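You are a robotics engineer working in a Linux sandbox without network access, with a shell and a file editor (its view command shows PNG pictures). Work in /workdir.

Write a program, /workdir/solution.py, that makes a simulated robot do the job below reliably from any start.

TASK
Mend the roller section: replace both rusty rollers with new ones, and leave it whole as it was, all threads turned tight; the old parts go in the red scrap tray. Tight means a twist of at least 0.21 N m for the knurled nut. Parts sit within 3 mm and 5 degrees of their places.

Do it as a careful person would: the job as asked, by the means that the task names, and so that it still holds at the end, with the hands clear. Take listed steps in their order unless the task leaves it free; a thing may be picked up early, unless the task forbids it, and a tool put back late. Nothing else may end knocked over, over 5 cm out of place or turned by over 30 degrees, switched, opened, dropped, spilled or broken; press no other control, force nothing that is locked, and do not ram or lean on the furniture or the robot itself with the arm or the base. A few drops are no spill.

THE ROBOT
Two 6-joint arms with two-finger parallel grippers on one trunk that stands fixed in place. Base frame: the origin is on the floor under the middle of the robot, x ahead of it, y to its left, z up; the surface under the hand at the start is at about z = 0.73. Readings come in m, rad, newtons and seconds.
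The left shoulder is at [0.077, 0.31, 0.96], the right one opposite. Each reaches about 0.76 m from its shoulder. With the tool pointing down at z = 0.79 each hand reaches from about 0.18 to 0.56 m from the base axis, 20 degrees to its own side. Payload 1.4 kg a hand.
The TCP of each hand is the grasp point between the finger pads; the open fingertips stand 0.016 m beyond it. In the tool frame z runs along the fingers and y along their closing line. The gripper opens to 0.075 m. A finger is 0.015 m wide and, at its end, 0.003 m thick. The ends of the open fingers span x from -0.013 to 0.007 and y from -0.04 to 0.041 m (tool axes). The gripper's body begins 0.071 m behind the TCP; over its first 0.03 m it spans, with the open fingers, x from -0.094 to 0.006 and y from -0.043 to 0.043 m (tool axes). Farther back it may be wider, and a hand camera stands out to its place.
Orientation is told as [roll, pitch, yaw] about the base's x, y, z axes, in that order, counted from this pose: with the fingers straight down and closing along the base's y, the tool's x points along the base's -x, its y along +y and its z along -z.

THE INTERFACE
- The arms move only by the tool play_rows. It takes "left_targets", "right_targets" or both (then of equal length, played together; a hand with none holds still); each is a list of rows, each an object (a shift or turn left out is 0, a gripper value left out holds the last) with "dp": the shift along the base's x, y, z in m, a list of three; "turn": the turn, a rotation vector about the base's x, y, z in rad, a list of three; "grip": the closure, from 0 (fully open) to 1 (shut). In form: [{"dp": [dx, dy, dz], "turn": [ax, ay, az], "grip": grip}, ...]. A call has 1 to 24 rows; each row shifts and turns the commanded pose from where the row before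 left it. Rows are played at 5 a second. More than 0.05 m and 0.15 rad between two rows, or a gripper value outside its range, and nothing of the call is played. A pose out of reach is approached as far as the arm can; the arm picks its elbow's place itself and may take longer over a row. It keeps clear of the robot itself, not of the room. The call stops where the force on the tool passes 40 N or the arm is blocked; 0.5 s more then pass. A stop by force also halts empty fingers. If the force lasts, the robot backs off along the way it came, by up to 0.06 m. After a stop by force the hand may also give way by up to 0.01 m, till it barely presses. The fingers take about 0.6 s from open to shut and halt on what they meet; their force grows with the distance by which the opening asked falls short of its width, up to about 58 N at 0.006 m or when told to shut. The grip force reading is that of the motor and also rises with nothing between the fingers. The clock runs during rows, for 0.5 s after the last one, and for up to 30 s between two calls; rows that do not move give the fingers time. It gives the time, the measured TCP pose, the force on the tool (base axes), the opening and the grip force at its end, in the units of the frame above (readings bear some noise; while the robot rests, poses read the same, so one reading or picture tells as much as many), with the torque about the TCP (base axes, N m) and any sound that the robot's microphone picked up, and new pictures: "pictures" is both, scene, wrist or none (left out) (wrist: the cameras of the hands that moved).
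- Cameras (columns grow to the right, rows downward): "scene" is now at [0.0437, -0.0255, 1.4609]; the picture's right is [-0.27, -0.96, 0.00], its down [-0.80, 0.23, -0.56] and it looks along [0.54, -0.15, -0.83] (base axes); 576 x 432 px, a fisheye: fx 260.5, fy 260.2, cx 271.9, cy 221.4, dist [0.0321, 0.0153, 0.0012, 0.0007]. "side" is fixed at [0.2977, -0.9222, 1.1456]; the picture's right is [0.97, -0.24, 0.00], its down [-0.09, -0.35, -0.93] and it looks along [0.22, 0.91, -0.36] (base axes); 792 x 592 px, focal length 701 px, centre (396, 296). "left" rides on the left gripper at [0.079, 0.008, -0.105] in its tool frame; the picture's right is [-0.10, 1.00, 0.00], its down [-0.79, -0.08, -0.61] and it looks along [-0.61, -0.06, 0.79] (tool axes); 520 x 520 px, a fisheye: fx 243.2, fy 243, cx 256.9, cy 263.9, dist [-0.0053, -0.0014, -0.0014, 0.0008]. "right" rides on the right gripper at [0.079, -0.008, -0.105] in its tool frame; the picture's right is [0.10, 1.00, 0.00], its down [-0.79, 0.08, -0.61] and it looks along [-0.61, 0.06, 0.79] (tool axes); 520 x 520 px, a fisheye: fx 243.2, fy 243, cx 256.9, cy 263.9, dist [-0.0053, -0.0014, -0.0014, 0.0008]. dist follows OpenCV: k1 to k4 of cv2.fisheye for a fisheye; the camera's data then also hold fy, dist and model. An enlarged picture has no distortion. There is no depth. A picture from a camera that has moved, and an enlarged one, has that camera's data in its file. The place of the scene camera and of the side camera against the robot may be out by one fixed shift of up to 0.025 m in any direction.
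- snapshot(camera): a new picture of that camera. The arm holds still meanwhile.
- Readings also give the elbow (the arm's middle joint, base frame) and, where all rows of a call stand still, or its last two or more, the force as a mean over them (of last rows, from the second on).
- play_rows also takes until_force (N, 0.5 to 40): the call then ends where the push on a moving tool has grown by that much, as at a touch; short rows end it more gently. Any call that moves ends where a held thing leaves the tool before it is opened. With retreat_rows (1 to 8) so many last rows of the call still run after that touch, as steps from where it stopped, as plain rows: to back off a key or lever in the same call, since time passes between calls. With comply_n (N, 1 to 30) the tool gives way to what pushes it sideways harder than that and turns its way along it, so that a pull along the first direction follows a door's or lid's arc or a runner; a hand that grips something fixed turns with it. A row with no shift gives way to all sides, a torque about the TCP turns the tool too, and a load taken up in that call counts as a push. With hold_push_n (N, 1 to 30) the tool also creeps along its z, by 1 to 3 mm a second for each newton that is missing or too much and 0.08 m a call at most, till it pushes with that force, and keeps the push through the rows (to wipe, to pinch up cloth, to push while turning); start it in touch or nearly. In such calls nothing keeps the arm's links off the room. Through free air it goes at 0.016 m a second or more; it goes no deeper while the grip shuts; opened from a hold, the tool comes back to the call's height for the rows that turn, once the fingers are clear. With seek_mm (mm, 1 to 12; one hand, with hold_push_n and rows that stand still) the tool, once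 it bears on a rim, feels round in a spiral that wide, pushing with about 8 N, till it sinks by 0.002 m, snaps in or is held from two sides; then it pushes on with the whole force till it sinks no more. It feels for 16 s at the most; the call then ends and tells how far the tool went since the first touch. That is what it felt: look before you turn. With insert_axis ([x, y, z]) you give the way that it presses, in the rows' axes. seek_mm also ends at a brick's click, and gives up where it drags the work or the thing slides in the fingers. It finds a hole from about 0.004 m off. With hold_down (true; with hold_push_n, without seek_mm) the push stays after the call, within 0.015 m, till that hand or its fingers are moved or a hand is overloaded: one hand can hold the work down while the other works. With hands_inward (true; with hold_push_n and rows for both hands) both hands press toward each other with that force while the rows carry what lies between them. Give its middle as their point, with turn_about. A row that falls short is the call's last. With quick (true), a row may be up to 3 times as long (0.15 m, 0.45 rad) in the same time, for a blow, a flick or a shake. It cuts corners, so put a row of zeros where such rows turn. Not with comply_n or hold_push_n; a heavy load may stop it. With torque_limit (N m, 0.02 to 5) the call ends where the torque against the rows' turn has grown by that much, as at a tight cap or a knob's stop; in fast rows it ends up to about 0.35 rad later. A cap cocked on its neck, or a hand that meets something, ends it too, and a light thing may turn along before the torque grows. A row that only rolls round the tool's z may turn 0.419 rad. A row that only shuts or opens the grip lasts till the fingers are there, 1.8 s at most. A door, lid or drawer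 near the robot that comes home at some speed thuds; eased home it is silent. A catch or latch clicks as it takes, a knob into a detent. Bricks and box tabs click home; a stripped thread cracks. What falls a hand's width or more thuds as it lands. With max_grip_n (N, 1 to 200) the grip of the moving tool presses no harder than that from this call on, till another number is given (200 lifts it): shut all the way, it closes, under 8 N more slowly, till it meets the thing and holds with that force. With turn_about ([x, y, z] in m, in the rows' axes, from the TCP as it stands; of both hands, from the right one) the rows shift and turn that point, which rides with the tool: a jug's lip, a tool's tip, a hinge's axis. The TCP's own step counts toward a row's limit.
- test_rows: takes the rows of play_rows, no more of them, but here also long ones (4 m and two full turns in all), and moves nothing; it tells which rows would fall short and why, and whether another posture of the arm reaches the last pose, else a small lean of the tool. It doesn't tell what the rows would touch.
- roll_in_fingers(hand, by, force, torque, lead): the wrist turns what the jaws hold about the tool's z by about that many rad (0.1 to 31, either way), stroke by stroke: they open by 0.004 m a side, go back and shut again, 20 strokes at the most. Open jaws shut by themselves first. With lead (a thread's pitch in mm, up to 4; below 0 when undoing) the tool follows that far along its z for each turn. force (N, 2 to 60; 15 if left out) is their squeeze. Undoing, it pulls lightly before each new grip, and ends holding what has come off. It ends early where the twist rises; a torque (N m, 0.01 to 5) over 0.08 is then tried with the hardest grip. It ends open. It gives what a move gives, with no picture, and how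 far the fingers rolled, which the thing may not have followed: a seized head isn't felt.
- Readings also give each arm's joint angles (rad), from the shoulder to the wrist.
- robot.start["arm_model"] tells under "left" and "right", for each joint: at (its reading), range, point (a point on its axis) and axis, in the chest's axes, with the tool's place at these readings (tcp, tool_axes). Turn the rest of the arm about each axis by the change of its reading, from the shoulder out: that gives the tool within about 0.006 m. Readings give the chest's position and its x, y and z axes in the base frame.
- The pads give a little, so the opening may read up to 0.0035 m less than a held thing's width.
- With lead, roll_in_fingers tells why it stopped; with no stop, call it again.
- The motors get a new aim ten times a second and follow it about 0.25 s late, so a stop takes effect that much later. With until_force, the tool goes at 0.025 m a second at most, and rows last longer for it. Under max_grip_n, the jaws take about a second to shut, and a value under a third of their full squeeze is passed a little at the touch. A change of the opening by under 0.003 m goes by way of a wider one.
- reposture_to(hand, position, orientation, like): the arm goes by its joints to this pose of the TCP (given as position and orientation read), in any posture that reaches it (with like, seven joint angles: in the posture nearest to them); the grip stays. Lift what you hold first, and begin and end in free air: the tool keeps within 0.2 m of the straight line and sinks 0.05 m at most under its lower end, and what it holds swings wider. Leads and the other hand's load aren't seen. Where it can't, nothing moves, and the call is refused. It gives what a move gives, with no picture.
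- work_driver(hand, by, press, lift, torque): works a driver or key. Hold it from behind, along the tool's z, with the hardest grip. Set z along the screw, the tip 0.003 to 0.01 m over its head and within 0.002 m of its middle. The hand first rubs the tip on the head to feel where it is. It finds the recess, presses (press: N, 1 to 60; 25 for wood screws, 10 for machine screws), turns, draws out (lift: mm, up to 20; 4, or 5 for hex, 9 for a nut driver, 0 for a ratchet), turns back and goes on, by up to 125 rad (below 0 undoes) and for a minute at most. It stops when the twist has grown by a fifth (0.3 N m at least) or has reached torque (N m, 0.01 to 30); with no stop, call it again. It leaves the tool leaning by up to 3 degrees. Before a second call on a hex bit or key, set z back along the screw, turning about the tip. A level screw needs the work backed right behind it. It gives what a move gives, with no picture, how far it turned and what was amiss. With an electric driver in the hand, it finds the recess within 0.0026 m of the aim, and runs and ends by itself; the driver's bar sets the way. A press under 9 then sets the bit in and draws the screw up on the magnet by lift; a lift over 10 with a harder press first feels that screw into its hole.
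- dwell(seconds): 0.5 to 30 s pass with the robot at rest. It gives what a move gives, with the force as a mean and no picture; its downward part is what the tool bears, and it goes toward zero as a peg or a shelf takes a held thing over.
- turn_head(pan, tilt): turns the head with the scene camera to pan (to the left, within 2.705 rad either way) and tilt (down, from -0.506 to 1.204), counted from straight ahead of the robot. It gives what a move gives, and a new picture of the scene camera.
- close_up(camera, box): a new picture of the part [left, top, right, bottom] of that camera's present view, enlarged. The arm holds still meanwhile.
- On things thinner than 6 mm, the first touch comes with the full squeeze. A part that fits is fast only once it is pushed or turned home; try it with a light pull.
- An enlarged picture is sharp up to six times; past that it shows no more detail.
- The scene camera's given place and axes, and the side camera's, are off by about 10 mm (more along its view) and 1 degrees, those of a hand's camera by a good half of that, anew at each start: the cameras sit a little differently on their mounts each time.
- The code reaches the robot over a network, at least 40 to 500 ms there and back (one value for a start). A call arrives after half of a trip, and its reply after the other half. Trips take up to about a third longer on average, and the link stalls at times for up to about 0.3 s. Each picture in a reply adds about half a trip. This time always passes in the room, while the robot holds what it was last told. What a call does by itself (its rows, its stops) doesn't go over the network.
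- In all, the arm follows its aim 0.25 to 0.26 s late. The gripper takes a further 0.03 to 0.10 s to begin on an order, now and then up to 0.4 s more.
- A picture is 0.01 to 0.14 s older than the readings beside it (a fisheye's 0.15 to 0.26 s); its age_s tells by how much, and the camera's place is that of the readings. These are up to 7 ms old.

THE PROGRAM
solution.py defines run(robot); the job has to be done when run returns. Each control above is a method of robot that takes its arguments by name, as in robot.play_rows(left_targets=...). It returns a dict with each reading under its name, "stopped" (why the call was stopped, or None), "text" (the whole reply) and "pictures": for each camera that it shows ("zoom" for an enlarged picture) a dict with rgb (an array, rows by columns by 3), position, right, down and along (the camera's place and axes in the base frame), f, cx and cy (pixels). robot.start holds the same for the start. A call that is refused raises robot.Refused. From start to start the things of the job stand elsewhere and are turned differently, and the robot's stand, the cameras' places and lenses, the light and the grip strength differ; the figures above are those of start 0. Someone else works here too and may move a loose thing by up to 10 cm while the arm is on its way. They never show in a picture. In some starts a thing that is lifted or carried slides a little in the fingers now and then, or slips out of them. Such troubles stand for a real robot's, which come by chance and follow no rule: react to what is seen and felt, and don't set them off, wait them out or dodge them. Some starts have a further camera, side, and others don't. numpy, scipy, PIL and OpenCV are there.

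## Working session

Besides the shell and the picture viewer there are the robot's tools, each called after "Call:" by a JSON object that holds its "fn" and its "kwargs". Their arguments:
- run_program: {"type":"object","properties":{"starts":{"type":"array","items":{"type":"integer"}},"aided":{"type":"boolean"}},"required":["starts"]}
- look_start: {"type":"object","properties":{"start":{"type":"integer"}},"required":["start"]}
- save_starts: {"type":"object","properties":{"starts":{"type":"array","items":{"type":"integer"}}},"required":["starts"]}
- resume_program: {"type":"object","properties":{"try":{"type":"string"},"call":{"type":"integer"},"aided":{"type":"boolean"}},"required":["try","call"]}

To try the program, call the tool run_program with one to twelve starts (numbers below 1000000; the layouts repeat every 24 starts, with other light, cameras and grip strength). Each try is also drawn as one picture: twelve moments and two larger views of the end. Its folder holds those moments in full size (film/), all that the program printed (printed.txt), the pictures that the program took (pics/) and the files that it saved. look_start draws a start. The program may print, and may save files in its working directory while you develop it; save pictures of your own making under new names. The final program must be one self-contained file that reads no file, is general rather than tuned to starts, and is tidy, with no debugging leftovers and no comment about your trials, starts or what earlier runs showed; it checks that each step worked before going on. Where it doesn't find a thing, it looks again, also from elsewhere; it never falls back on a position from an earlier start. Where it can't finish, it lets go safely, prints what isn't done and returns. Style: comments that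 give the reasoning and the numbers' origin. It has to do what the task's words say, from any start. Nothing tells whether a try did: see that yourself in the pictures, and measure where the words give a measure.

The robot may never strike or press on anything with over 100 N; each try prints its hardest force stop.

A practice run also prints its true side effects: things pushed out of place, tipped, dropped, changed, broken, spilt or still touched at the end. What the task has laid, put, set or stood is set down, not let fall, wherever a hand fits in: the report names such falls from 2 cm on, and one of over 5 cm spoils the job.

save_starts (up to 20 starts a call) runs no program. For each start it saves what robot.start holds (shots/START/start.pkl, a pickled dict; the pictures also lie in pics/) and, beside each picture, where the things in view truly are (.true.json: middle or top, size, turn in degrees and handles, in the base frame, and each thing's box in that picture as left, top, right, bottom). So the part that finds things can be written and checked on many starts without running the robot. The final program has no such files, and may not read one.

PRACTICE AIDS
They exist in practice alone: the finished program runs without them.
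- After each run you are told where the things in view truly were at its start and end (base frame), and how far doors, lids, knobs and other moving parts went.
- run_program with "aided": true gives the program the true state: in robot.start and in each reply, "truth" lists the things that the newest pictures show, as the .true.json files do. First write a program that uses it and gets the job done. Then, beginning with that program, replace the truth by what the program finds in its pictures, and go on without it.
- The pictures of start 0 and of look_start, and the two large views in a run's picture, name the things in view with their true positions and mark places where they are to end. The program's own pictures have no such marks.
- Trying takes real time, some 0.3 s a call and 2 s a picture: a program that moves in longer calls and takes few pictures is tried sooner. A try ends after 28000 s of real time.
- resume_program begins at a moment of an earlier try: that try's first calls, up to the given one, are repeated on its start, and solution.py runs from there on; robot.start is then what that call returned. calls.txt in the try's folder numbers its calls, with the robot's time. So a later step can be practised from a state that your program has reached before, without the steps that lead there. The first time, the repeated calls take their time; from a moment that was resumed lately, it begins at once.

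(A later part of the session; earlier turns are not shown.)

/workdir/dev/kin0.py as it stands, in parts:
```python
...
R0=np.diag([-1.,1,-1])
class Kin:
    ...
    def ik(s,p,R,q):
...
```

Call:
{"fn": "run_program", "kwargs": {"starts": [1], "aided": true}}

```text
start 1: the program ran to its end; ended at 65 s after 74 calls; force stops 0; side effects: none; picture: runs/004_start1/film.png
truly, at the start (base frame, m): steel roller middle [0.324, 0.208, 0.758], turned -98.0 degrees; steel roller middle [0.395, -0.155, 0.774], turned -90.0 degrees; steel roller middle [0.518, 0.042, 0.75], turned 126.0 degrees; steel roller middle [0.395, -0.295, 0.774], turned -90.0 degrees; guide bar middle [0.302, -0.19, 0.789], turned -90.0 degrees; guide bar middle [0.488, -0.19, 0.789], turned -90.0 degrees; knurled nut middle [0.302, -0.19, 0.808], turned -90.0 degrees; knurled nut middle [0.488, -0.19, 0.808], turned -90.0 degrees; rusty roller middle [0.395, -0.085, 0.774], turned -90.0 degrees; rusty roller middle [0.395, -0.225, 0.774], turned -90.0 degrees; red scrap tray top [0.365, -0.525, 0.733], turned -90.0 degrees; roller cradle middle [0.319, 0.172, 0.74], turned -98.0 degrees; scrap tray middle [0.365, -0.525, 0.752], turned -90.0 degrees; leaflet middle [0.707, -0.303, 0.863], turned -87.0 degrees
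truly, at the end (base frame, m): steel roller middle [0.324, 0.208, 0.758], turned -98.0 degrees; steel roller middle [0.395, -0.155, 0.774], turned -90.0 degrees; steel roller middle [0.518, 0.042, 0.75], turned 126.0 degrees; steel roller middle [0.395, -0.295, 0.774], turned -90.0 degrees; guide bar middle [0.302, -0.19, 0.789], turned -90.0 degrees; guide bar middle [0.488, -0.19, 0.789], turned -90.0 degrees; knurled nut middle [0.302, -0.19, 0.808], turned -90.0 degrees; knurled nut middle [0.488, -0.19, 0.808], turned -90.0 degrees; rusty roller middle [0.395, -0.085, 0.774], turned -90.0 degrees; rusty roller middle [0.395, -0.225, 0.774], turned -90.0 degrees; red scrap tray top [0.365, -0.525, 0.733], turned -90.0 degrees; spare reflector middle [0.345, 0.635, 0.739], turned 10.0 degrees; roller cradle middle [0.319, 0.172, 0.74], turned -98.0 degrees; scrap tray middle [0.365, -0.525, 0.752], turned -90.0 degrees; leaflet middle [0.707, -0.303, 0.863], turned -87.0 degrees; brown mailer right inner wall middle [0.31, 0.761, 0.731], turned to 0.0 degrees (shut 90.0, open 0.0)
truly, parts that move: brown mailer right inner wall turns from 90 (shut) to 0 (open) degrees: 0 at the start, 0 to 0 on the way, 0 at the end
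03, 0.02] w 0.0749 
52 step2 t 48.4 p [ 0.3991 -0.1896  0.8991] err [-0.9  0.4  2.1] [0.3 0.6 0.1] F [0.3, -0.2, 0.5] T [0.0, 0.02, -0.01] w 0.0749 
53 step2 t 49.2 p [ 0.4006 -0.1891  0.8991] err [0.6 0.9 3.6] [0.4 0.2 0.1] F [1.8, 0.2, 1.1] T [0.0, 0.05, -0.01] w 0.0749 
54 step2 t 50.1 p [ 0.4011 -0.1891  0.899 ] err [1.1 0.9 5. ] [ 0.5  0.1 -0. ] F [0.5, -0.4, 0.9] T [0.03, 0.04, -0.01] w 0.0749 
55 step2 t 50.9 p [ 0.4011 -0.1891  0.899 ] err [1.1 0.9 3.5] [0.5 0.1 0.1] F [1.5, 0.6, 1.1] T [0.01, 0.04, 0.01] w 0.0749 
56 step2 t 51.8 p [ 0.401  -0.1891  0.899 ] err [1.  0.9 2. ] [0.5 0.1 0.1] F [0.1, 0.6, 0.7] T [0.02, 0.04, 0.0] w 0.0749 
57 step2 t 52.6 p [ 0.401  -0.1891  0.899 ] err [1.  0.9 0.5] [0.5 0.1 0.1] F [0.7, -0.6, 1.1] T [0.03, 0.05, -0.01] w 0.0749 
58 step2 t 53.5 p [ 0.401  -0.1891  0.899 ] err [ 1.   0.9 -1. ] [0.5 0.1 0.1] F [0.7, 0.8, 0.6] T [0.06, 0.04, 0.02] w 0.0749 
time: 53.5
left_position: [0.2659, 0.4191, 0.9806]
left_orientation: [0.009, 0.005, 0.009]
left_contact_force: [-1.4, -0.7, -0.8]
left_torque: [0.0, 0.01, 0.01]
left_grip_width: 0.0752
left_gripper_force: 0.1
left_joint angles: [-0.44, 0.019, 0.0, 1.805, 1.319, 1.581, -0.431]
left_elbow: [0.0825, 0.3106, 1.2258]
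right_position: [0.401, -0.1891, 0.899]
right_orientation: [0.009, -0.349, 0.26]
right_contact_force: [0.7, 0.8, 0.6]
right_torque: [0.06, 0.04, 0.02]
right_grip_width: 0.0749
right_gripper_force: 0.1
right_joint angles: [0.312, 0.22, 0.0, 1.904, 0.668, 1.581, 0.051]
right_elbow: [0.1366, -0.275, 1.2173]
right joints allow a turn about the tool's z of: [2.094, -2.094]
chest position: [-0.0001, 0.0001, 0.9599]
chest axes: [[1.0, 0.0, 0.0], [0.0, 1.0, 0.0], [0.0, 0.0, 1.0]]
head pan, tilt: [-0.059, 0.937]
59  t 54.9 p [ 0.5013 -0.1871  0.8622] err [13.3  2.9  2.2] [ 0.4 -4.1  1.1] F [-3.8, -1.2, -1.6] T [-0.03, -0.02, 0.0] w 0.0749 
61  t 56.3 p [ 0.477  -0.1919  0.8527] err [-11.   -1.9  -7.3] [-0.5  4.1  0.7] F [3.6, 1.0, -0.5] T [-0.02, 0.03, 0.05] w 0.0749 
63  t 57.8 p [ 0.4788 -0.1933  0.8475] err [ -9.2  -3.3 -12.5] [-0.4  4.1  0.4] F [3.6, 0.5, -1.1] T [0.0, 0.04, 0.06] w 0.0749 
67  t 60.5 p [ 0.3121 -0.1918  0.8548] err [10.1 -1.8 -5.2] [-0.6 -1.   0.8] F [3.5, 1.6, -0.2] T [-0.01, -0.05, 0.04] w 0.0749 
69  t 62.5 p [ 0.3086 -0.1919  0.8555] err [ 6.6 -1.9 -4.5] [-0.6 -0.3  0.5] F [3.5, 0.5, -0.8] T [0.0, -0.1, 0.02] w 0.0 
71  t 64.4 p [ 0.3082 -0.1919  0.8556] err [ 6.2 -1.9 -4.4] [-0.6 -0.3  0.5] F [1.7, 0.5, -0.8] T [-0.04, -0.04, 0.01] w 0.03
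```

```bash
cd /workdir; cut -c1-125 runs/004_start1/printed.txt | head -44; ls runs/004_start1/pics | grep png | tr '\n' ' '; cd runs/004_start1/pics; python3 -c "
import cv2,numpy as np
ims=[cv2.imread(f) for f in ['060_right.png','062_right.png','064_right.png','068_right.png','070_right.png','072_right.png']]
cv2.imwrite('/workdir/tmp/a.png',np.vstack([np.hstack(ims[:3]),np.hstack(ims[3:])]))
"
```

```text
1  t 3.3 p [0.2625 0.4167 0.9788] err [-7.5 -3.3 -1.2] [0.4 1.  1.8] F [-3.0, -0.9, -1.6] T [0.0, 0.03, 0.04] w 0.0752 
2  t 5.1 p [ 0.3944 -0.19    0.9076] err [-5.6  0.   7.6] [0.8 0.8 1. ] F [0.9, -1.5, 0.9] T [0.02, 0.06, 0.08] w 0.0749 
3 still t 6.3 p [ 0.3996 -0.1889  0.9076] err [-0.4  1.1  7.6] [ 0.8 -0.4  0.8] F [-0.6, -0.7, 0.5] T [-0.01, 0.05, 0.04] w 0
4 still t 7.6 p [ 0.3995 -0.1889  0.9075] err [-0.5  1.1  7.5] [ 0.8 -0.4  0.8] F [0.0, 0.3, 0.6] T [0.02, 0.04, 0.1] w 0.074
5 step0 t 8.4 p [ 0.3996 -0.1892  0.9058] err [-1.9  0.8  5.8] [ 0.6 -0.1  0.7] F [-2.2, 0.2, 0.8] T [-0.01, 0.07, 0.06] w 0.
6 step0 t 9.3 p [ 0.3991 -0.1895  0.9031] err [-3.9  0.5  3.1] [0.5 0.3 0.7] F [-2.0, -0.5, 0.8] T [0.04, 0.07, 0.06] w 0.074
7 step0 t 10.1 p [ 0.3991 -0.1898  0.902 ] err [-5.4  0.2  2. ] [0.4 0.4 0.6] F [-3.3, -1.5, -0.7] T [0.01, 0.06, 0.04] w 0.0
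8 step0 t 11.0 p [ 0.3992 -0.1902  0.9013] err [-6.8 -0.2  1.3] [0.4 0.6 0.6] F [-3.0, -1.5, -0.3] T [-0.02, 0.02, -0.01] w 0
9 step0 t 11.8 p [ 0.4009 -0.1898  0.9007] err [-6.6  0.2  0.7] [0.4 0.6 0.6] F [-3.7, -1.0, 0.1] T [0.04, -0.02, 0.0] w 0.07
10 step0 t 12.6 p [ 0.401  -0.1898  0.9008] err [-5.   0.2  0.8] [0.4 0.6 0.6] F [-1.7, -0.6, -0.3] T [-0.01, 0.04, -0.01] w 
11 step0 t 13.5 p [ 0.4009 -0.1894  0.9009] err [-3.6  0.6  0.9] [0.4 0.6 0.6] F [-0.8, 0.3, -0.5] T [0.01, 0.03, 0.08] w 0.0
12 step0 t 14.3 p [ 0.4009 -0.1891  0.9007] err [-2.1  0.9  0.7] [0.4 0.6 0.7] F [0.1, -0.7, 0.7] T [0.02, 0.02, 0.02] w 0.07
13 step0 t 15.2 p [ 0.4008 -0.1891  0.9007] err [-0.7  0.9  0.7] [0.4 0.5 0.7] F [0.9, 0.4, 0.8] T [0.0, 0.03, 0.07] w 0.0749
14 step0 t 16.0 p [ 0.4007 -0.1889  0.9007] err [0.7 1.1 0.7] [0.4 0.5 0.7] F [2.0, 0.0, 1.5] T [0.01, 0.03, 0.06] w 0.0749 
15 step0 t 16.9 p [ 0.4006 -0.1889  0.9007] err [2.1 1.1 0.7] [0.4 0.5 0.7] F [1.8, 0.7, 0.7] T [0.03, 0.04, 0.03] w 0.0749 
16 step0 t 17.7 p [ 0.3981 -0.1895  0.8987] err [ 1.1  0.5 -1.3] [0.3 1.  0.7] F [3.2, 0.8, 0.5] T [-0.01, 0.07, 0.04] w 0.07
17 step0 t 18.5 p [ 0.3954 -0.1904  0.8964] err [-0.1 -0.4 -3.6] [0.2 1.5 0.6] F [4.3, 0.3, -0.2] T [0.03, 0.01, 0.08] w 0.07
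18 step0 t 19.4 p [ 0.3931 -0.1911  0.8948] err [-0.9 -1.1 -5.2] [0.  1.8 0.6] F [4.1, 0.7, 0.6] T [0.04, 0.04, 0.04] w 0.074
19 step0 t 20.2 p [ 0.393  -0.1911  0.8949] err [-2.5 -1.1 -5.1] [0.  1.8 0.6] F [2.8, -0.1, -0.3] T [0.0, 0.04, 0.08] w 0.07
20 step0 t 21.1 p [ 0.393  -0.1911  0.8949] err [-4.  -1.1 -5.1] [0.  1.8 0.6] F [1.3, 0.2, -0.4] T [0.02, 0.04, 0.08] w 0.07
21 step0 t 21.9 p [ 0.3931 -0.1911  0.8949] err [-5.4 -1.1 -5.1] [0.  1.8 0.6] F [0.9, 0.6, 0.5] T [0.01, 0.07, 0.05] w 0.074
22 step0 t 22.8 p [ 0.3933 -0.1912  0.895 ] err [-6.7 -1.2 -5. ] [0.  1.8 0.6] F [0.5, -0.4, 0.3] T [0.0, 0.03, 0.0] w 0.0749
23 step1 t 23.6 p [ 0.3932 -0.1909  0.895 ] err [-6.8 -2.4 -5. ] [0.  1.8 0.6] F [0.1, -0.5, -0.3] T [0.06, 0.04, 0.08] w 0.0
24 step1 t 24.4 p [ 0.3934 -0.1904  0.8948] err [-6.6 -3.4 -5.2] [0.  1.8 0.6] F [-1.0, -0.1, -0.7] T [0.01, 0.04, 0.04] w 0.
25 step1 t 25.3 p [ 0.3927 -0.1887  0.8951] err [-7.3 -3.2 -4.9] [0.  1.8 0.6] F [-1.1, -1.3, -0.2] T [0.01, 0.01, 0.05] w 0.
26 step1 t 26.1 p [ 0.3925 -0.1877  0.8951] err [-7.5 -3.7 -4.9] [0.  1.7 0.6] F [-1.7, -2.0, -0.7] T [0.0, -0.01, 0.04] w 0.
27 step1 t 27.0 p [ 0.3924 -0.1866  0.8952] err [-7.6 -4.1 -4.8] [0.  1.7 0.6] F [-1.9, -1.3, -0.7] T [0.04, 0.03, 0.06] w 0.
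28 step1 t 27.8 p [ 0.3925 -0.1865  0.8953] err [-7.5 -2.5 -4.7] [0.  1.7 0.6] F [-1.5, -1.4, -1.0] T [0.01, 0.02, 0.06] w 0.
29 step1 t 28.7 p [ 0.3927 -0.1867  0.8954] err [-7.3 -1.2 -4.6] [0.1 1.6 0.5] F [-1.5, -0.4, -1.2] T [0.0, 0.07, 0.02] w 0.0
30 step1 t 29.5 p [ 0.3931 -0.1869  0.8955] err [-6.9  0.1 -4.5] [0.1 1.6 0.5] F [-0.7, 0.0, -0.5] T [0.04, 0.06, 0.0] w 0.07
31 step1 t 30.4 p [ 0.3934 -0.1881  0.8956] err [-6.6  0.4 -4.4] [0.1 1.6 0.4] F [-1.6, 0.0, -0.6] T [0.01, 0.07, -0.03] w 0.
32 step1 t 31.2 p [ 0.3935 -0.1883  0.8956] err [-6.5  1.7 -4.4] [0.1 1.6 0.4] F [-0.6, 0.4, -1.1] T [0.0, 0.07, 0.0] w 0.074
33 step1 t 32.1 p [ 0.3941 -0.1889  0.8958] err [-5.9  2.6 -4.2] [0.1 1.6 0.3] F [-0.2, 1.2, -0.1] T [0.02, 0.03, -0.01] w 0.
34 step1 t 32.9 p [ 0.3943 -0.1901  0.8958] err [-5.7  2.9 -4.2] [0.1 1.6 0.1] F [0.3, 1.1, -1.7] T [0.03, 0.07, -0.05] w 0.0
35 step1 t 33.8 p [ 0.3951 -0.192   0.8958] err [-4.9  2.5 -4.2] [ 0.1  1.6 -0.2] F [0.9, 0.7, -0.1] T [0.04, 0.04, -0.06] w 
36 step1 t 34.8 p [ 0.3951 -0.1927  0.896 ] err [-4.9  3.3 -4. ] [ 0.1  1.5 -0.2] F [0.6, 1.1, 0.2] T [0.01, 0.07, -0.03] w 0
37 step1 t 35.6 p [ 0.3952 -0.193   0.896 ] err [-4.8  1.5 -4. ] [ 0.   1.4 -0.3] F [1.4, -0.5, -0.7] T [0.05, 0.02, 0.0] w 0
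38 step1 t 36.5 p [ 0.395  -0.1923  0.896 ] err [-5.   0.7 -4. ] [ 0.   1.4 -0.1] F [1.0, 1.0, 0.5] T [0.05, 0.06, -0.02] w 0
39 step1 t 37.3 p [ 0.3948 -0.1919  0.896 ] err [-5.2 -0.4 -4. ] [-0.   1.5 -0.1] F [-0.2, -0.7, -0.7] T [0.05, 0.03, 0.0] w 
40 step1 t 38.2 p [ 0.3948 -0.1915  0.8961] err [-5.2 -1.5 -3.9] [-0.   1.5 -0.1] F [-0.8, -0.4, -0.3] T [-0.03, 0.06, -0.01]
41 step2 t 39.1 p [ 0.3948 -0.1914  0.8962] err [-5.2 -1.4 -5.3] [-0.   1.5 -0.1] F [-0.9, -1.6, -1.8] T [0.07, 0.04, 0.04] w
42 step2 t 39.9 p [ 0.3949 -0.1913  0.8963] err [-5.1 -1.3 -6.7] [-0.   1.5 -0.1] F [-1.3, -0.9, -1.7] T [0.06, 0.03, 0.0] w 
43 step2 t 40.7 p [ 0.3951 -0.1912  0.8966] err [-4.9 -1.2 -7.9] [ 0.   1.4 -0.1] F [-0.8, -0.6, -1.3] T [0.01, 0.0, -0.01] w
44 step2 t 41.6 p [ 0.3962 -0.1908  0.8976] err [-3.8 -0.8 -8.4] [0.1 1.2 0. ] F [0.0, 0.0, -1.7] T [0.02, -0.03, 0.0] w 0.07
000_left.png 000_right.png 000_scene.png 000_side.png 070_right.png 072_right.png 074_right.png 075_side.png 076_scene.png 078_right.png 080_right.png 083_right.png 084_zoom.png 085_side.png [ WARN:0@0.008] global loadsave.cpp:275 findDecoder imread_('060_right.png'): can't open/read file: check file path/integrity
[ WARN:0@0.008] global loadsave.cpp:275 findDecoder imread_('062_right.png'): can't open/read file: check file path/integrity
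[ WARN:0@0.008] global loadsave.cpp:275 findDecoder imread_('064_right.png'): can't open/read file: check file path/integrity
[ WARN:0@0.008] global loadsave.cpp:275 findDecoder imread_('068_right.png'): can't open/read file: check file path/integrity
Traceback (most recent call last):
  File "<string>", line 4, in <module>
    cv2.imwrite('/workdir/tmp/a.png',np.vstack([np.hstack(ims[:3]),np.hstack(ims[3:])]))
                                                                   ~~~~~~~~~^^^^^^^^^
ValueError: all the input arrays must have same number of dimensions, but the array at index 0 has 1 dimension(s) and the array at index 1 has 3 dimension(s)
```

```bash
cd /workdir; cd runs/004_start1/pics; python3 -c "
import cv2,numpy as np
ims=[cv2.imread(f) for f in ['070_right.png','072_right.png','074_right.png','078_right.png','080_right.png','083_right.png']]
cv2.imwrite('/workdir/tmp/a.png',np.vstack([np.hstack(ims[:3]),np.hstack(ims[3:])]))
a=cv2.imread('075_side.png');b=cv2.imread('085_side.png')
cv2.imwrite('/workdir/tmp/b.png',np.hstack([a,b]))
"; cd /workdir; python3 -c "
import sys; sys.path.insert(0,'dev')
from kin0 import *
np.set_printoptions(precision=1,suppress=True,linewidth=150)
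L=pickle.load(open('runs/004_start1/log.pkl','rb'))
K=Kin(L['start']['arm_model']['right'])
for e in L['log'][1:]:
    if e['name']!='play_rows': continue
    r=e['r']; q=np.array(r['right_joint angles'])[K.k]
    qc,_,_=K.ik(*e['cmd']['right'],q)
    qm,_,_=K.ik(np.array(r['right_position']),Rot.from_euler('xyz',r['right_orientation']).as_matrix()@R0,q)
    print(e['n'],e['tag'],np.round(q*1e3).astype(int),np.round((qc-q)*1e3).astype(int))
" | awk 'NR%2==1 || NR>56'
```

```text
2  [ 312  194 1899  709 1566   35] [  3  21   7 -37  23  15]
4 still [ 312  197 1899  686 1574   40] [  3  18   7 -14  15  10]
6 step0 [ 312  211 1899  686 1574   40] [  1  15  -6 -12  14   8]
8 step0 [ 309  218 1897  686 1574   38] [  1  18 -17  -9  13   7]
10 step0 [ 309  225 1890  686 1574   38] [  1  11 -10  -9  13   7]
12 step0 [ 312  223 1890  686 1574   40] [  1   3   3 -12  14   8]
14 step0 [ 312  223 1892  686 1574   40] [  3  -8  14 -14  15  10]
16 step0 [ 312  223 1899  686 1574   40] [  6 -18  20 -17  16  13]
18 step0 [ 312  222 1916  684 1576   42] [  9 -27  15 -17  15  13]
20 step0 [ 312  220 1916  686 1576   42] [  6 -15   3 -17  14  11]
22 step0 [ 312  222 1916  686 1576   42] [  3  -7 -10 -14  13   8]
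24 step1 [ 316  222 1915  686 1576   44] [  8  -3 -13 -13  16  14]
26 step1 [ 323  222 1915  686 1578   51] [  9   0 -18 -12  17  15]
28 step1 [ 326  222 1913  686 1580   54] [  6   0 -16 -12  15  12]
30 step1 [ 325  222 1913  684 1580   54] [ -1  -3 -11 -11  12   4]
32 step1 [ 321  222 1913  684 1580   54] [ -6  -7  -7 -12   9  -4]
34 step1 [ 316  222 1913  684 1580   52] [ -9 -10  -3 -13   6 -10]
36 step1 [ 307  222 1913  684 1580   51] [ -9 -13   1 -14   3 -17]
38 step1 [ 309  220 1913  684 1580   49] [ -2  -8  -3 -13   6  -7]
40 step1 [ 312  222 1913  684 1580   51] [  3  -7  -7 -12   9  -1]
42 step2 [ 312  220 1911  684 1580   51] [  3  -8 -13  -1   9  -1]
44 step2 [ 312  220 1908  686 1580   51] [  3 -11 -19   9   9  -1]
46 step2 [ 312  220 1902  686 1580   51] [  3 -11 -13   9   9  -1]
48 step2 [ 312  220 1902  686 1581   51] [ 3 -8 -4 -3  8 -1]
50 step2 [ 312  220 1902  686 1581   51] [  3  -5   4 -14   8  -1]
52 step2 [ 312  220 1902  679 1581   51] [  3  -1  12 -19   8  -1]
54 step2 [ 312  220 1904  668 1581   51] [  3   3  18 -20   8  -1]
56 step2 [ 312  220 1904  668 1581   51] [ 3 -1 10 -8  8 -1]
58 step2 [ 312  220 1904  668 1581   51] [ 3 -5  2  4  8 -1]
59  [ 250  923  942 1204 1581   56] [ -5  22 -19  70 -10  14]
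61  [ 253  599 1545  721 1585   65] [  1 -29  24 -67  13  10]
63  [ 255  419 1909  274 1604   66] [  8 -31  20 -58  18   7]
67  [ 386  274 2025  829 1588  195] [  5 -27  16  25 -17  22]
69  [ 386  272 2026  841 1583  202] [  5 -25  15  13 -12  15]
71  [ 386  272 2026  843 1583  202] [  5 -25  15  11 -12  15]
```

View /workdir/tmp/a.png

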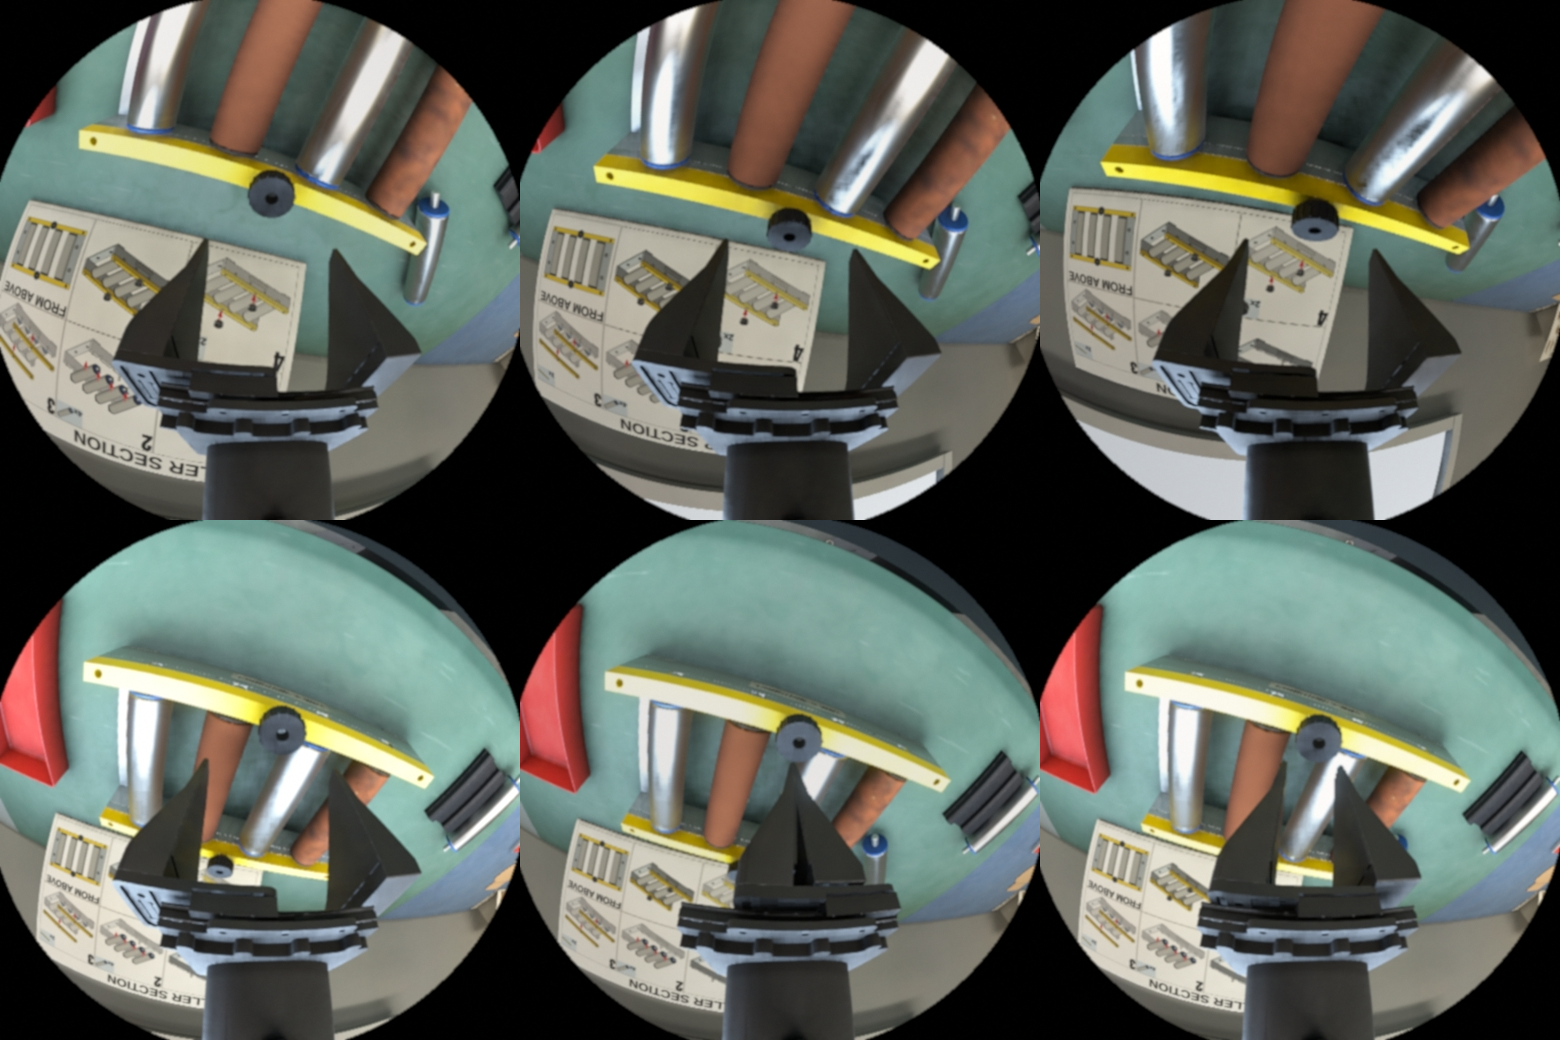

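View /workdir/tmp/b.png

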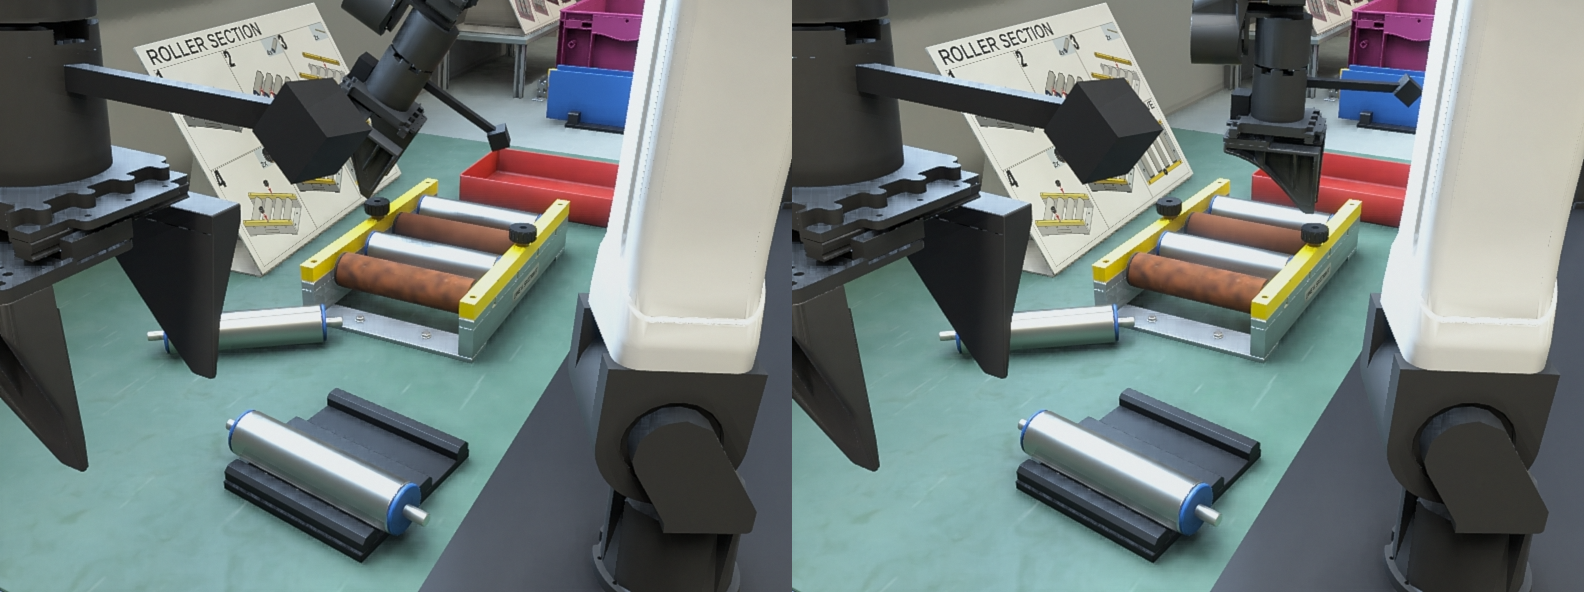

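```bash
cd /workdir; cat > dev/p10_geom.py <<'EOF'
import cv2
import numpy as np
from scipy.spatial import ConvexHull
from scipy.spatial.transform import Rotation

X, Y, Z = np.eye(3)


def rot(vector):
    return Rotation.from_rotvec(vector).as_matrix()


def rotvec(matrix):
    return Rotation.from_matrix(matrix).as_rotvec()


def pose(position=(0, 0, 0), axes=None):
    """A rigid placement as a 4 x 4 matrix."""
    T = np.eye(4)
    T[:3, 3] = position
    if axes is not None:
        T[:3, :3] = axes
    return T


def inv(T):
    return pose(-T[:3, :3].T @ T[:3, 3], T[:3, :3].T)


def apply(T, points):
    return np.asarray(points) @ T[:3, :3].T + T[:3, 3]


def unit(v):
    return v / np.maximum(np.linalg.norm(v, axis=-1, keepdims=True), 1e-12)


def moved(T, twist, about=None):
    """T shifted by twist[:3] and turned by twist[3:] about a point (its own origin if none is given)."""
    about = T[:3, 3] if about is None else np.asarray(about)
    R = rot(twist[3:])
    return pose(about + twist[:3] + R @ (T[:3, 3] - about), R @ T[:3, :3])


def between(A, B):
    """The twist that takes A to B."""
    return np.r_[B[:3, 3] - A[:3, 3], rotvec(B[:3, :3] @ A[:3, :3].T)]


def wrap(angle, period=2 * np.pi):
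    return (angle + period / 2) % period - period / 2


def heading(v):
    return np.arctan2(v[1], v[0])


class View:
    """A picture with its lens. T places the camera in the base frame."""

    def __init__(self, picture):
        self.rgb = np.asarray(picture["rgb"], np.float32)
        axes = np.column_stack([picture[k] for k in ("right", "down", "along")])
        self.T = pose(picture["position"], Rotation.from_matrix(axes).as_matrix())
        self.f = np.array([picture["f"], picture.get("fy", picture["f"])], float)
        self.c = np.array([picture["cx"], picture["cy"]], float)
        self.dist = np.asarray(picture["dist"], float) if picture.get("model") == "fisheye" else None

    def bend(self, angle):
        a2 = angle * angle
        k = self.dist
        return angle * (1 + a2 * (k[0] + a2 * (k[1] + a2 * (k[2] + a2 * k[3]))))

    def project(self, points):
        p = (np.asarray(points) - self.T[:3, 3]) @ self.T[:3, :3]
        if self.dist is None:
            return p[..., :2] / np.maximum(p[..., 2:], 1e-6) * self.f + self.c
        r = np.maximum(np.hypot(p[..., 0], p[..., 1]), 1e-9)
        return p[..., :2] * (self.bend(np.arctan2(r, p[..., 2])) / r)[..., None] * self.f + self.c

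    def rays(self, pixels):
        m = (np.asarray(pixels, float) - self.c) / self.f
        if self.dist is None:
            return unit(np.concatenate([m, np.ones_like(m[..., :1])], -1)) @ self.T[:3, :3].T
        r = np.maximum(np.linalg.norm(m, axis=-1, keepdims=True), 1e-9)
        angle = r.copy()
        for _ in range(6):
            angle *= r / self.bend(angle)
        return np.concatenate([m / r * np.sin(angle), np.cos(angle)], -1) @ self.T[:3, :3].T

    def on_level(self, pixels, z):
        d = self.rays(pixels)
        return self.T[:3, 3] + d * ((z - self.T[2, 3]) / d[..., 2:])

    def shows(self, pixels, margin=3):
        h, w = self.rgb.shape[:2]
        u, v = pixels[..., 0], pixels[..., 1]
        inside = (u > margin) & (u < w - 1 - margin) & (v > margin) & (v < h - 1 - margin)
        if self.dist is not None:
            # The picture's round border lies about half its width from the centre.
            inside &= np.linalg.norm(pixels - self.c, axis=-1) < 0.505 * w - margin
        return inside

    def sample(self, pixels, image=None):
        """Colours at an n x m x 2 array of places."""
        return cv2.remap(self.rgb if image is None else image, pixels.astype(np.float32), None, cv2.INTER_LINEAR,
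                         borderMode=cv2.BORDER_REPLICATE)


class Block:
    """A convex solid, given by its corners."""

    def __init__(self, corners, stuff, traced=True):
        self.corners = np.asarray(corners, float)
        self.stuff, self.traced = stuff, traced
        planes = ConvexHull(self.corners).equations
        self.planes = planes[np.unique(planes.round(5), axis=0, return_index=True)[1]]
        on = np.abs(self.corners @ self.planes[:, :3].T + self.planes[:, 3]) < 1e-6
        self.edges = [(i, j, on[i] & on[j]) for i in range(len(on)) for j in range(i) if (on[i] & on[j]).sum() > 1]

    def hit(self, eye, rays):
        height = self.planes[:, :3] @ eye + self.planes[:, 3]
        slope = rays @ self.planes[:, :3].T
        t = -height / np.where(np.abs(slope) < 1e-12, 1e-12, slope)
        enter = np.where(slope < 0, t, -np.inf).max(1)
        leave = np.where(slope < 0, np.inf, t).min(1)
        return np.where((enter < leave) & (enter > 0), enter, np.inf)

    def outline(self, eye, pitch):
        """Pieces of the edges that face the eye, as (points, tangents), one point for each `pitch` radians."""
        facing = self.planes[:, :3] @ eye + self.planes[:, 3] > 0
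        return [stretch(self.corners[i], self.corners[j], eye, pitch) for i, j, faces in self.edges
                if (faces & facing).any()]


class Drum:
    """A round solid from a to b."""

    def __init__(self, a, b, radius, stuff, traced=True):
        self.a, self.b, self.radius = np.asarray(a, float), np.asarray(b, float), radius
        self.stuff, self.traced = stuff, traced
        self.length = np.linalg.norm(self.b - self.a)
        self.axis = (self.b - self.a) / self.length

    def hit(self, eye, rays):
        e = eye - self.a
        e_along, r_along = e @ self.axis, rays @ self.axis
        e_across, r_across = e - e_along * self.axis, rays - r_along[:, None] * self.axis
        a = np.maximum((r_across ** 2).sum(1), 1e-12)
        b = r_across @ e_across
        square = b * b - a * (e_across @ e_across - self.radius ** 2)
        root = np.sqrt(np.maximum(square, 0))
        r_along = np.where(np.abs(r_along) < 1e-12, 1e-12, r_along)
        t0, t1 = -e_along / r_along, (self.length - e_along) / r_along
        enter = np.maximum((-b - root) / a, np.minimum(t0, t1))
        leave = np.minimum((-b + root) / a, np.maximum(t0, t1))
        return np.where((square > 0) & (enter < leave) & (enter > 0), enter, np.inf)

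    def outline(self, eye, pitch):
        e = eye - self.a
        across = e - (e @ self.axis) * self.axis
        e1 = unit(across + 1e-9)
        e2 = np.cross(self.axis, e1)
        pieces = []
        for end in (self.a, self.b):
            count = int(np.clip(2 * np.pi * self.radius / np.linalg.norm(eye - end) / pitch, 12, 160))
            angle = (np.arange(count)[:, None] + 0.5) * 2 * np.pi / count
            pieces.append((end + self.radius * (np.cos(angle) * e1 + np.sin(angle) * e2),
                           np.cos(angle) * e2 - np.sin(angle) * e1))
        cos = self.radius / max(np.linalg.norm(across), 1e-9)
        if cos < 1 and self.length > 0.001:
            for side in (-1, 1):
                out = self.radius * (cos * e1 + side * np.sqrt(1 - cos * cos) * e2)
                pieces.append(stretch(self.a + out, self.b + out, eye, pitch))
        return pieces


def stretch(a, b, eye, pitch):
    angle = np.arccos(np.clip(unit(a - eye) @ unit(b - eye), -1, 1))
    count = max(1, int(angle / pitch))
    share = (np.arange(count)[:, None] + 0.5) / count
    return a + share * (b - a), np.tile(unit(b - a), (count, 1))


def box(xs, ys, zs, stuff, traced=True):
    return Block([(x, y, z) for x in xs for y in ys for z in zs], stuff, traced)


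class Body:
    """Solids that move as one; T places them in the base frame."""

    def __init__(self, solids, T):
        self.solids, self.T = solids, T
EOF
cat > dev/p20_fit.py <<'EOF'


# Typical colours of what the cameras see. Only their hue tells one edge from another, since light and exposure
# vary; "dark" things are told by brightness, and bare steel mirrors anything, so it only has to differ.
TABLE, YELLOW, RUST, BLUE, STEEL, DARK, RED, HOLE, HAND = range(9)
COLOURS = np.array([(105, 150, 135), (230, 215, 80), (150, 85, 60), (40, 80, 170), (150, 152, 152), (40, 42, 48),
                    (200, 45, 45), (60, 50, 20), (35, 35, 33)], float)


def edge_colour(a, b):
    """The direction in colour space of a step from stuff a to stuff b; zero where any step will do."""
    step = COLOURS[b] - COLOURS[a]
    dark = {a, b} & {DARK, HOLE, HAND}
    if dark and not {a, b} & {BLUE, RUST}:
        return unit(step)
    if {a, b} <= {TABLE, STEEL}:
        return np.zeros(3)
    return unit(step - step.mean())


EDGE_COLOURS = np.array([[edge_colour(a, b) for b in range(9)] for a in range(9)])


def cast(eye, rays, bodies):
    """For each ray: the distance to the first solid, its stuff, and the index of its body (-1 for the table)."""
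    depth = np.full(len(rays), np.inf)
    stuff = np.full(len(rays), TABLE)
    owner = np.full(len(rays), -1)
    for index, body in enumerate(bodies):
        local_eye, local_rays = apply(inv(body.T), eye), rays @ body.T[:3, :3]
        for solid in body.solids:
            t = solid.hit(local_eye, local_rays)
            nearer = t < depth
            depth[nearer], stuff[nearer], owner[nearer] = t[nearer], solid.stuff, index
    return depth, stuff, owner


class Outline:
    """Points on those edges of the `traced` bodies that a view should show, and how they move in the picture
    when the bodies move by a twist about the point `about`."""

    def __init__(self, view, traced, others, about, spacing=3.5):
        eye = view.T[:3, 3]
        points, tangents = [], []
        for body in traced:
            local_eye = apply(inv(body.T), eye)
            for solid in body.solids:
                if solid.traced:
                    for p, t in solid.outline(local_eye, spacing / view.f[0]):
                        points.append(apply(body.T, p))
                        tangents.append(t @ body.T[:3, :3].T)
        points, tangents = np.vstack(points), np.vstack(tangents)
        keep = view.shows(view.project(points), 5) & ((points - eye) @ view.T[:3, 2] > 0.01)
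        points, tangents = points[keep], tangents[keep]
        pixels = view.project(points)
        along = unit(view.project(points + 1e-5 * tangents) - pixels)
        normals = np.column_stack([-along[:, 1], along[:, 0]])
        n = len(points)
        rays = np.vstack([unit(points - eye), view.rays(pixels - 1.5 * normals), view.rays(pixels + 1.5 * normals)])
        depth, stuff, owner = cast(eye, rays, list(traced) + list(others))
        reach = np.linalg.norm(points - eye, axis=1)
        before, after = stuff[n:2 * n], stuff[2 * n:]
        keep = depth[:n] > reach - 0.0006
        for side in (slice(n, 2 * n), slice(2 * n, None)):
            keep &= (owner[side] < len(traced)) | (depth[side] > reach - 0.002)
        # Within one stuff only a step in depth on bright steel gives an edge that can be counted on.
        gap = np.abs(np.minimum(depth[n:2 * n], 9) - np.minimum(depth[2 * n:], 9))
        keep &= (before != after) | ((before == STEEL) & (gap > 0.008))
        keep &= ~(np.isin(before, (DARK, HAND)) & np.isin(after, (DARK, HAND)))
        self.points, self.pixels, self.normals = points[keep], pixels[keep], normals[keep]
        self.stuffs = np.column_stack([before, after])[keep]
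        self.colours = EDGE_COLOURS[before[keep], after[keep]]
        self.free = ~self.colours.any(1)
        steps = [np.broadcast_to(a, self.points.shape) for a in (X, Y, Z)]
        steps += [np.cross(a, self.points - about) for a in (X, Y, Z)]
        self.flow = np.stack([(view.project(self.points + 1e-5 * s) - self.pixels) / 1e-5 for s in steps], -1)

    def __len__(self):
        return len(self.points)

    def strength(self, gradient):
        """How much a colour gradient (n x m x 3) looks like the edge expected at each point."""
        size = np.linalg.norm(gradient, axis=-1)
        agree = np.einsum("nmc,nc->nm", gradient, self.colours)
        return np.where(self.free[:, None], 0.5 * size, np.maximum(agree, 0)), size


def search(view, outline, root, rng):
    """The best of many twists drawn from a prior (`root` is a square root of its covariance). The picture is
    blurred at first and sharpened as the draws close in on the best ones."""
    pick = np.linspace(0, len(outline) - 1, min(len(outline), 260)).astype(int)
    pixels, normals, flow = outline.pixels[pick], outline.normals[pick], outline.flow[pick] @ root
    colours, free = outline.colours[pick], outline.free[pick]
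    spread = np.sqrt((flow ** 2).sum((1, 2)).mean())
    draws = rng.normal(size=(1500, root.shape[1]))
    draws[0] = 0
    blur = np.clip(spread / 4, 1.0, 6.0)
    width = 1.0
    for _ in range(5):
        image = cv2.GaussianBlur(view.rgb, (0, 0), blur)
        places = pixels[:, None] + np.einsum("nik,hk->nhi", flow, draws)
        offset = (blur + 0.5) * normals[:, None]
        step = view.sample(places + offset, image) - view.sample(places - offset, image)
        value = np.where(free[:, None], 0.3 * np.linalg.norm(step, axis=-1), np.einsum("nhc,nc->nh", step, colours))
        score = np.tanh(value / 35).mean(0) - 0.004 * (draws ** 2).sum(1)
        best = draws[np.argsort(-score)[:20]]
        width *= 0.5
        draws = np.vstack([best, best[rng.integers(0, 20, 500)] + width * rng.normal(size=(500, root.shape[1]))])
        blur = max(1.0, 0.65 * blur)
    return root @ best[0]


def match(view, outline, reach):
    """Offsets along the normals to the nearest good edges, and weights (zero where there is none)."""
    offsets = np.arange(-reach - 1.5, reach + 1.6, 0.5)
    along = np.column_stack([outline.normals[:, 1], -outline.normals[:, 0]])
    line = outline.pixels[:, None] + offsets[None, :, None] * outline.normals[:, None]
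    profile = sum(view.sample(line + side * along[:, None]) for side in (-1, 0, 1)) / 3
    strength, size = outline.strength((profile[:, 4:] - profile[:, :-4]) / 2)
    offsets = offsets[2:-2]
    peak = (size[:, 1:-1] >= size[:, :-2]) & (size[:, 1:-1] > size[:, 2:])
    merit = peak * np.tanh(strength[:, 1:-1] / 12) * np.exp(-0.5 * (offsets[1:-1] / (0.7 * reach)) ** 2)
    k = merit.argmax(1) + 1
    rows = np.arange(len(k))
    low, mid, high = size[rows, k - 1], size[rows, k], size[rows, k + 1]
    found = offsets[k] + 0.25 * (low - high) / np.minimum(low - 2 * mid + high, -1e-6)
    weight = np.tanh(strength[rows, k] / 12) * (merit.max(1) > 0.12)
    return np.where(weight > 0, found, 0), weight


def fit(view, traced, others, about, root, wide=True):
    """Moves the `traced` bodies as one until their edges lie on those of the picture. Returns the motion, the
    share of the expected edges that were found there, and the information that the picture gave on the twist.
    The bodies themselves are left as they were."""
    about = np.asarray(about, float)
    twist = np.zeros(6)

    def outline_at(twist):
        motion = moved(np.eye(4), twist, about)
        return Outline(view, [Body(b.solids, motion @ b.T) for b in traced], others, about + twist[:3])

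    lost = np.eye(4), 0.0, np.zeros((6, 6))
    if wide:
        outline = outline_at(twist)
        if len(outline) < 12:
            return lost
        twist = search(view, outline, root, np.random.default_rng(0))
    state = np.linalg.lstsq(root, twist, rcond=None)[0]
    for reach in (5, 3, 2.5, 2):
        outline = outline_at(twist)
        if len(outline) < 12:
            return lost
        found, weight = match(view, outline, reach)
        slopes = np.einsum("ni,nik->nk", outline.normals, outline.flow)
        A = slopes @ root
        step = np.zeros(len(state))
        for scale in (reach / 2, reach / 3, reach / 4, reach / 5):
            # Neighbouring points err alike, so each counts as if it were good to 1.5 pixels only.
            w = weight / (1 + ((found - A @ step) / scale) ** 2) ** 2 / 1.5 ** 2
            step = np.linalg.solve((A.T * w) @ A + np.eye(len(state)), (A.T * w) @ found - state)
        state = state + step
        twist = root @ state
    near = np.abs(found - A @ step) < 1.0
    share = ((weight > 0.25) & near).mean()
    return moved(np.eye(4), twist, about), share, (slopes.T * w) @ slopes


def spread(shift, turn):
    """The root of a prior with these standard deviations along and about the base's axes (m, degrees)."""
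    return np.diag(np.r_[np.broadcast_to(shift, 3), np.radians(np.broadcast_to(turn, 3))])
EOF
cat > dev/p15_parts.py <<'EOF'


TABLE_Z = 0.73
RAIL_U = 0.093
ROLLER_V = (-0.105, -0.035, 0.035, 0.105)
ROLLER_Z = 0.044
PIN_V = 0.148


def rails():
    solids = []
    for u in (-RAIL_U, RAIL_U):
        solids.append(box((u - 0.008, u + 0.008), (-0.16, 0.16), (0.0, 0.05), STEEL))
    return solids


def bar():
    return [box((-0.008, 0.008), (-0.16, 0.16), (-0.009, 0.009), YELLOW)] + [
        Drum((0, v, 0.008), (0, v, 0.0091), 0.0033, HOLE) for v in (-PIN_V, 0, PIN_V)]


def nut():
    return [Drum((0, 0, 0.007), (0, 0, 0.021), 0.015, DARK), Drum((0, 0, 0), (0, 0, 0.007), 0.0075, DARK, False)]


def roller(rusty):
    return [Drum((-0.078, 0, 0), (0.078, 0, 0), 0.02, RUST if rusty else STEEL),
            Drum((-0.082, 0, 0), (0.082, 0, 0), 0.0195, DARK if rusty else BLUE),
            Drum((-0.1, 0, 0), (0.1, 0, 0), 0.004, STEEL)]


def hand(width):
    solids = []
    for s in (-1, 1):
        y = width / 2
        solids.append(Block([(x, s * (y + dy), z) for x, dy, z in [
            (0.008, -0.001, 0.018), (0.008, 0.005, 0.018), (-0.006, -0.001, 0.018), (-0.006, 0.005, 0.018),
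            (0.008, -0.001, -0.066), (0.008, 0.035, -0.066), (-0.07, -0.001, -0.066), (-0.07, 0.035, -0.066)]], HAND))
    solids.append(box((-0.096, 0.008), (-0.06, 0.06), (-0.2, -0.058), HAND))
    return solids
EOF
cat > dev/dv.py <<'EOF'
# development helpers (not part of the solution)
import sys, pickle, json, glob, os, time
_src=''.join(open(f).read() for f in ['/workdir/dev/p10_geom.py','/workdir/dev/p20_fit.py','/workdir/dev/p15_parts.py'])
exec(compile(_src,'lib','exec'))
np.set_printoptions(precision=2,suppress=True,linewidth=170)
def load(path):
    d=json.load(open(path+'.json')); d['rgb']=cv2.imread(path+'.png')[:,:,::-1]; return d
def overlay(view,traced,others=(),scale=2,crop=None):
    im=cv2.resize(view.rgb[:,:,::-1].astype(np.uint8),None,fx=scale,fy=scale,interpolation=cv2.INTER_CUBIC)
    o=Outline(view,traced,others,np.zeros(3))
    f,w=match(view,o,2)
    for p,ff,ww in zip(o.pixels,f,w):
        q=(p+0.5)*scale-0.5
        cv2.circle(im,(int(q[0]*16),int(q[1]*16)),14,(0,255,0) if ww>0.25 and abs(ff)<1 else (255,0,255),-1,cv2.LINE_AA,4)
    if crop: im=im[crop[1]*scale:crop[3]*scale,crop[0]*scale:crop[2]*scale]
    return im
def mm(t): return np.r_[t[:3]*1e3,np.degrees(t[3:])]
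def grid(ims,n):
    h=max(i.shape[0] for i in ims); w=max(i.shape[1] for i in ims)
    ims=[cv2.copyMakeBorder(i,0,h-i.shape[0],0,w-i.shape[1],0) for i in ims]
    while len(ims)%n: ims.append(np.zeros_like(ims[0]))
    return np.vstack([np.hstack(ims[i:i+n]) for i in range(0,len(ims),n)])
EOF
cat > tmp/t1.py <<'EOF'
exec(open('/workdir/dev/dv.py').read())
F=pose((0.395,-0.19,0.73))
def whole(F):
    B=[Body(rails(),F)]
    for u in (-RAIL_U,RAIL_U):
        B+= [Body(bar(),F@pose((u,0,0.059))),Body(nut(),F@pose((u,0,0.068)))]
    for i,v in enumerate(ROLLER_V): B.append(Body(roller(i%2==1),F@pose((0,v,ROLLER_Z))))
    return B
L=pickle.load(open('runs/004_start1/log.pkl','rb'))
E=[e for e in L['log'] if 'right' in e['pics']]
ims=[]
for e,n in zip(E,['070','072','074','078','080','083']):
    v=View(load(f'runs/004_start1/pics/{n}_right')); r=e['r']
    if 'right_position' not in r: r=L['log'][e['n']-2]['r']
    T=pose(r['right_position'],Rotation.from_euler('xyz',r['right_orientation']).as_matrix()@np.diag([-1,1,-1]))
    H=Body(hand(r['right_grip_width']),T)
    t=time.time()
    M,share,info=fit(v,whole(F),[H],v.T[:3,3],spread(0.008,3))
    print(n,share,time.time()-t,'tool err',mm(between(T,inv(M)@T)),'sd',mm(np.sqrt(np.diag(np.linalg.inv(info)))))
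    v.T=inv(M)@v.T; H.T=inv(M)@T
    ims.append(overlay(v,whole(F),[H],2,(40,0,480,380)))
cv2.imwrite('tmp/a.png',grid([ims[2],ims[3]],2))
EOF
python3 tmp/t1.py
```

```text
070 0.797752808988764 0.36816906929016113 tool err [11.18 -1.57  0.33 -0.59 -3.97  2.46] sd [1.35 0.66 0.29 0.17 0.39 0.08]
072 0.7524154589371981 0.30869054794311523 tool err [ -8.72 -10.72   0.65  -2.04   1.44   1.78] sd [0.94 0.41 0.35 0.11 0.29 0.1 ]
074 0.7363304981773997 0.2828049659729004 tool err [ -7.39 -10.67  -2.07  -2.2    1.05   1.23] sd [0.78 0.31 0.41 0.09 0.27 0.1 ]
078 0.7438882421420256 0.29059290885925293 tool err [ 6.06 -7.57 -1.26 -0.86 -2.13  2.32] sd [0.55 0.73 0.59 0.17 0.19 0.07]
080 0.7008871989860583 0.266521692276001 tool err [ 1.49 -8.51 -0.71 -0.96 -1.1   2.03] sd [0.64 0.88 0.71 0.19 0.23 0.08]
083 0.7144670050761421 0.30143094062805176 tool err [ 1.75 -8.23 -0.55 -1.09 -0.87  2.  ] sd [0.59 0.85 0.66 0.19 0.21 0.08]
```

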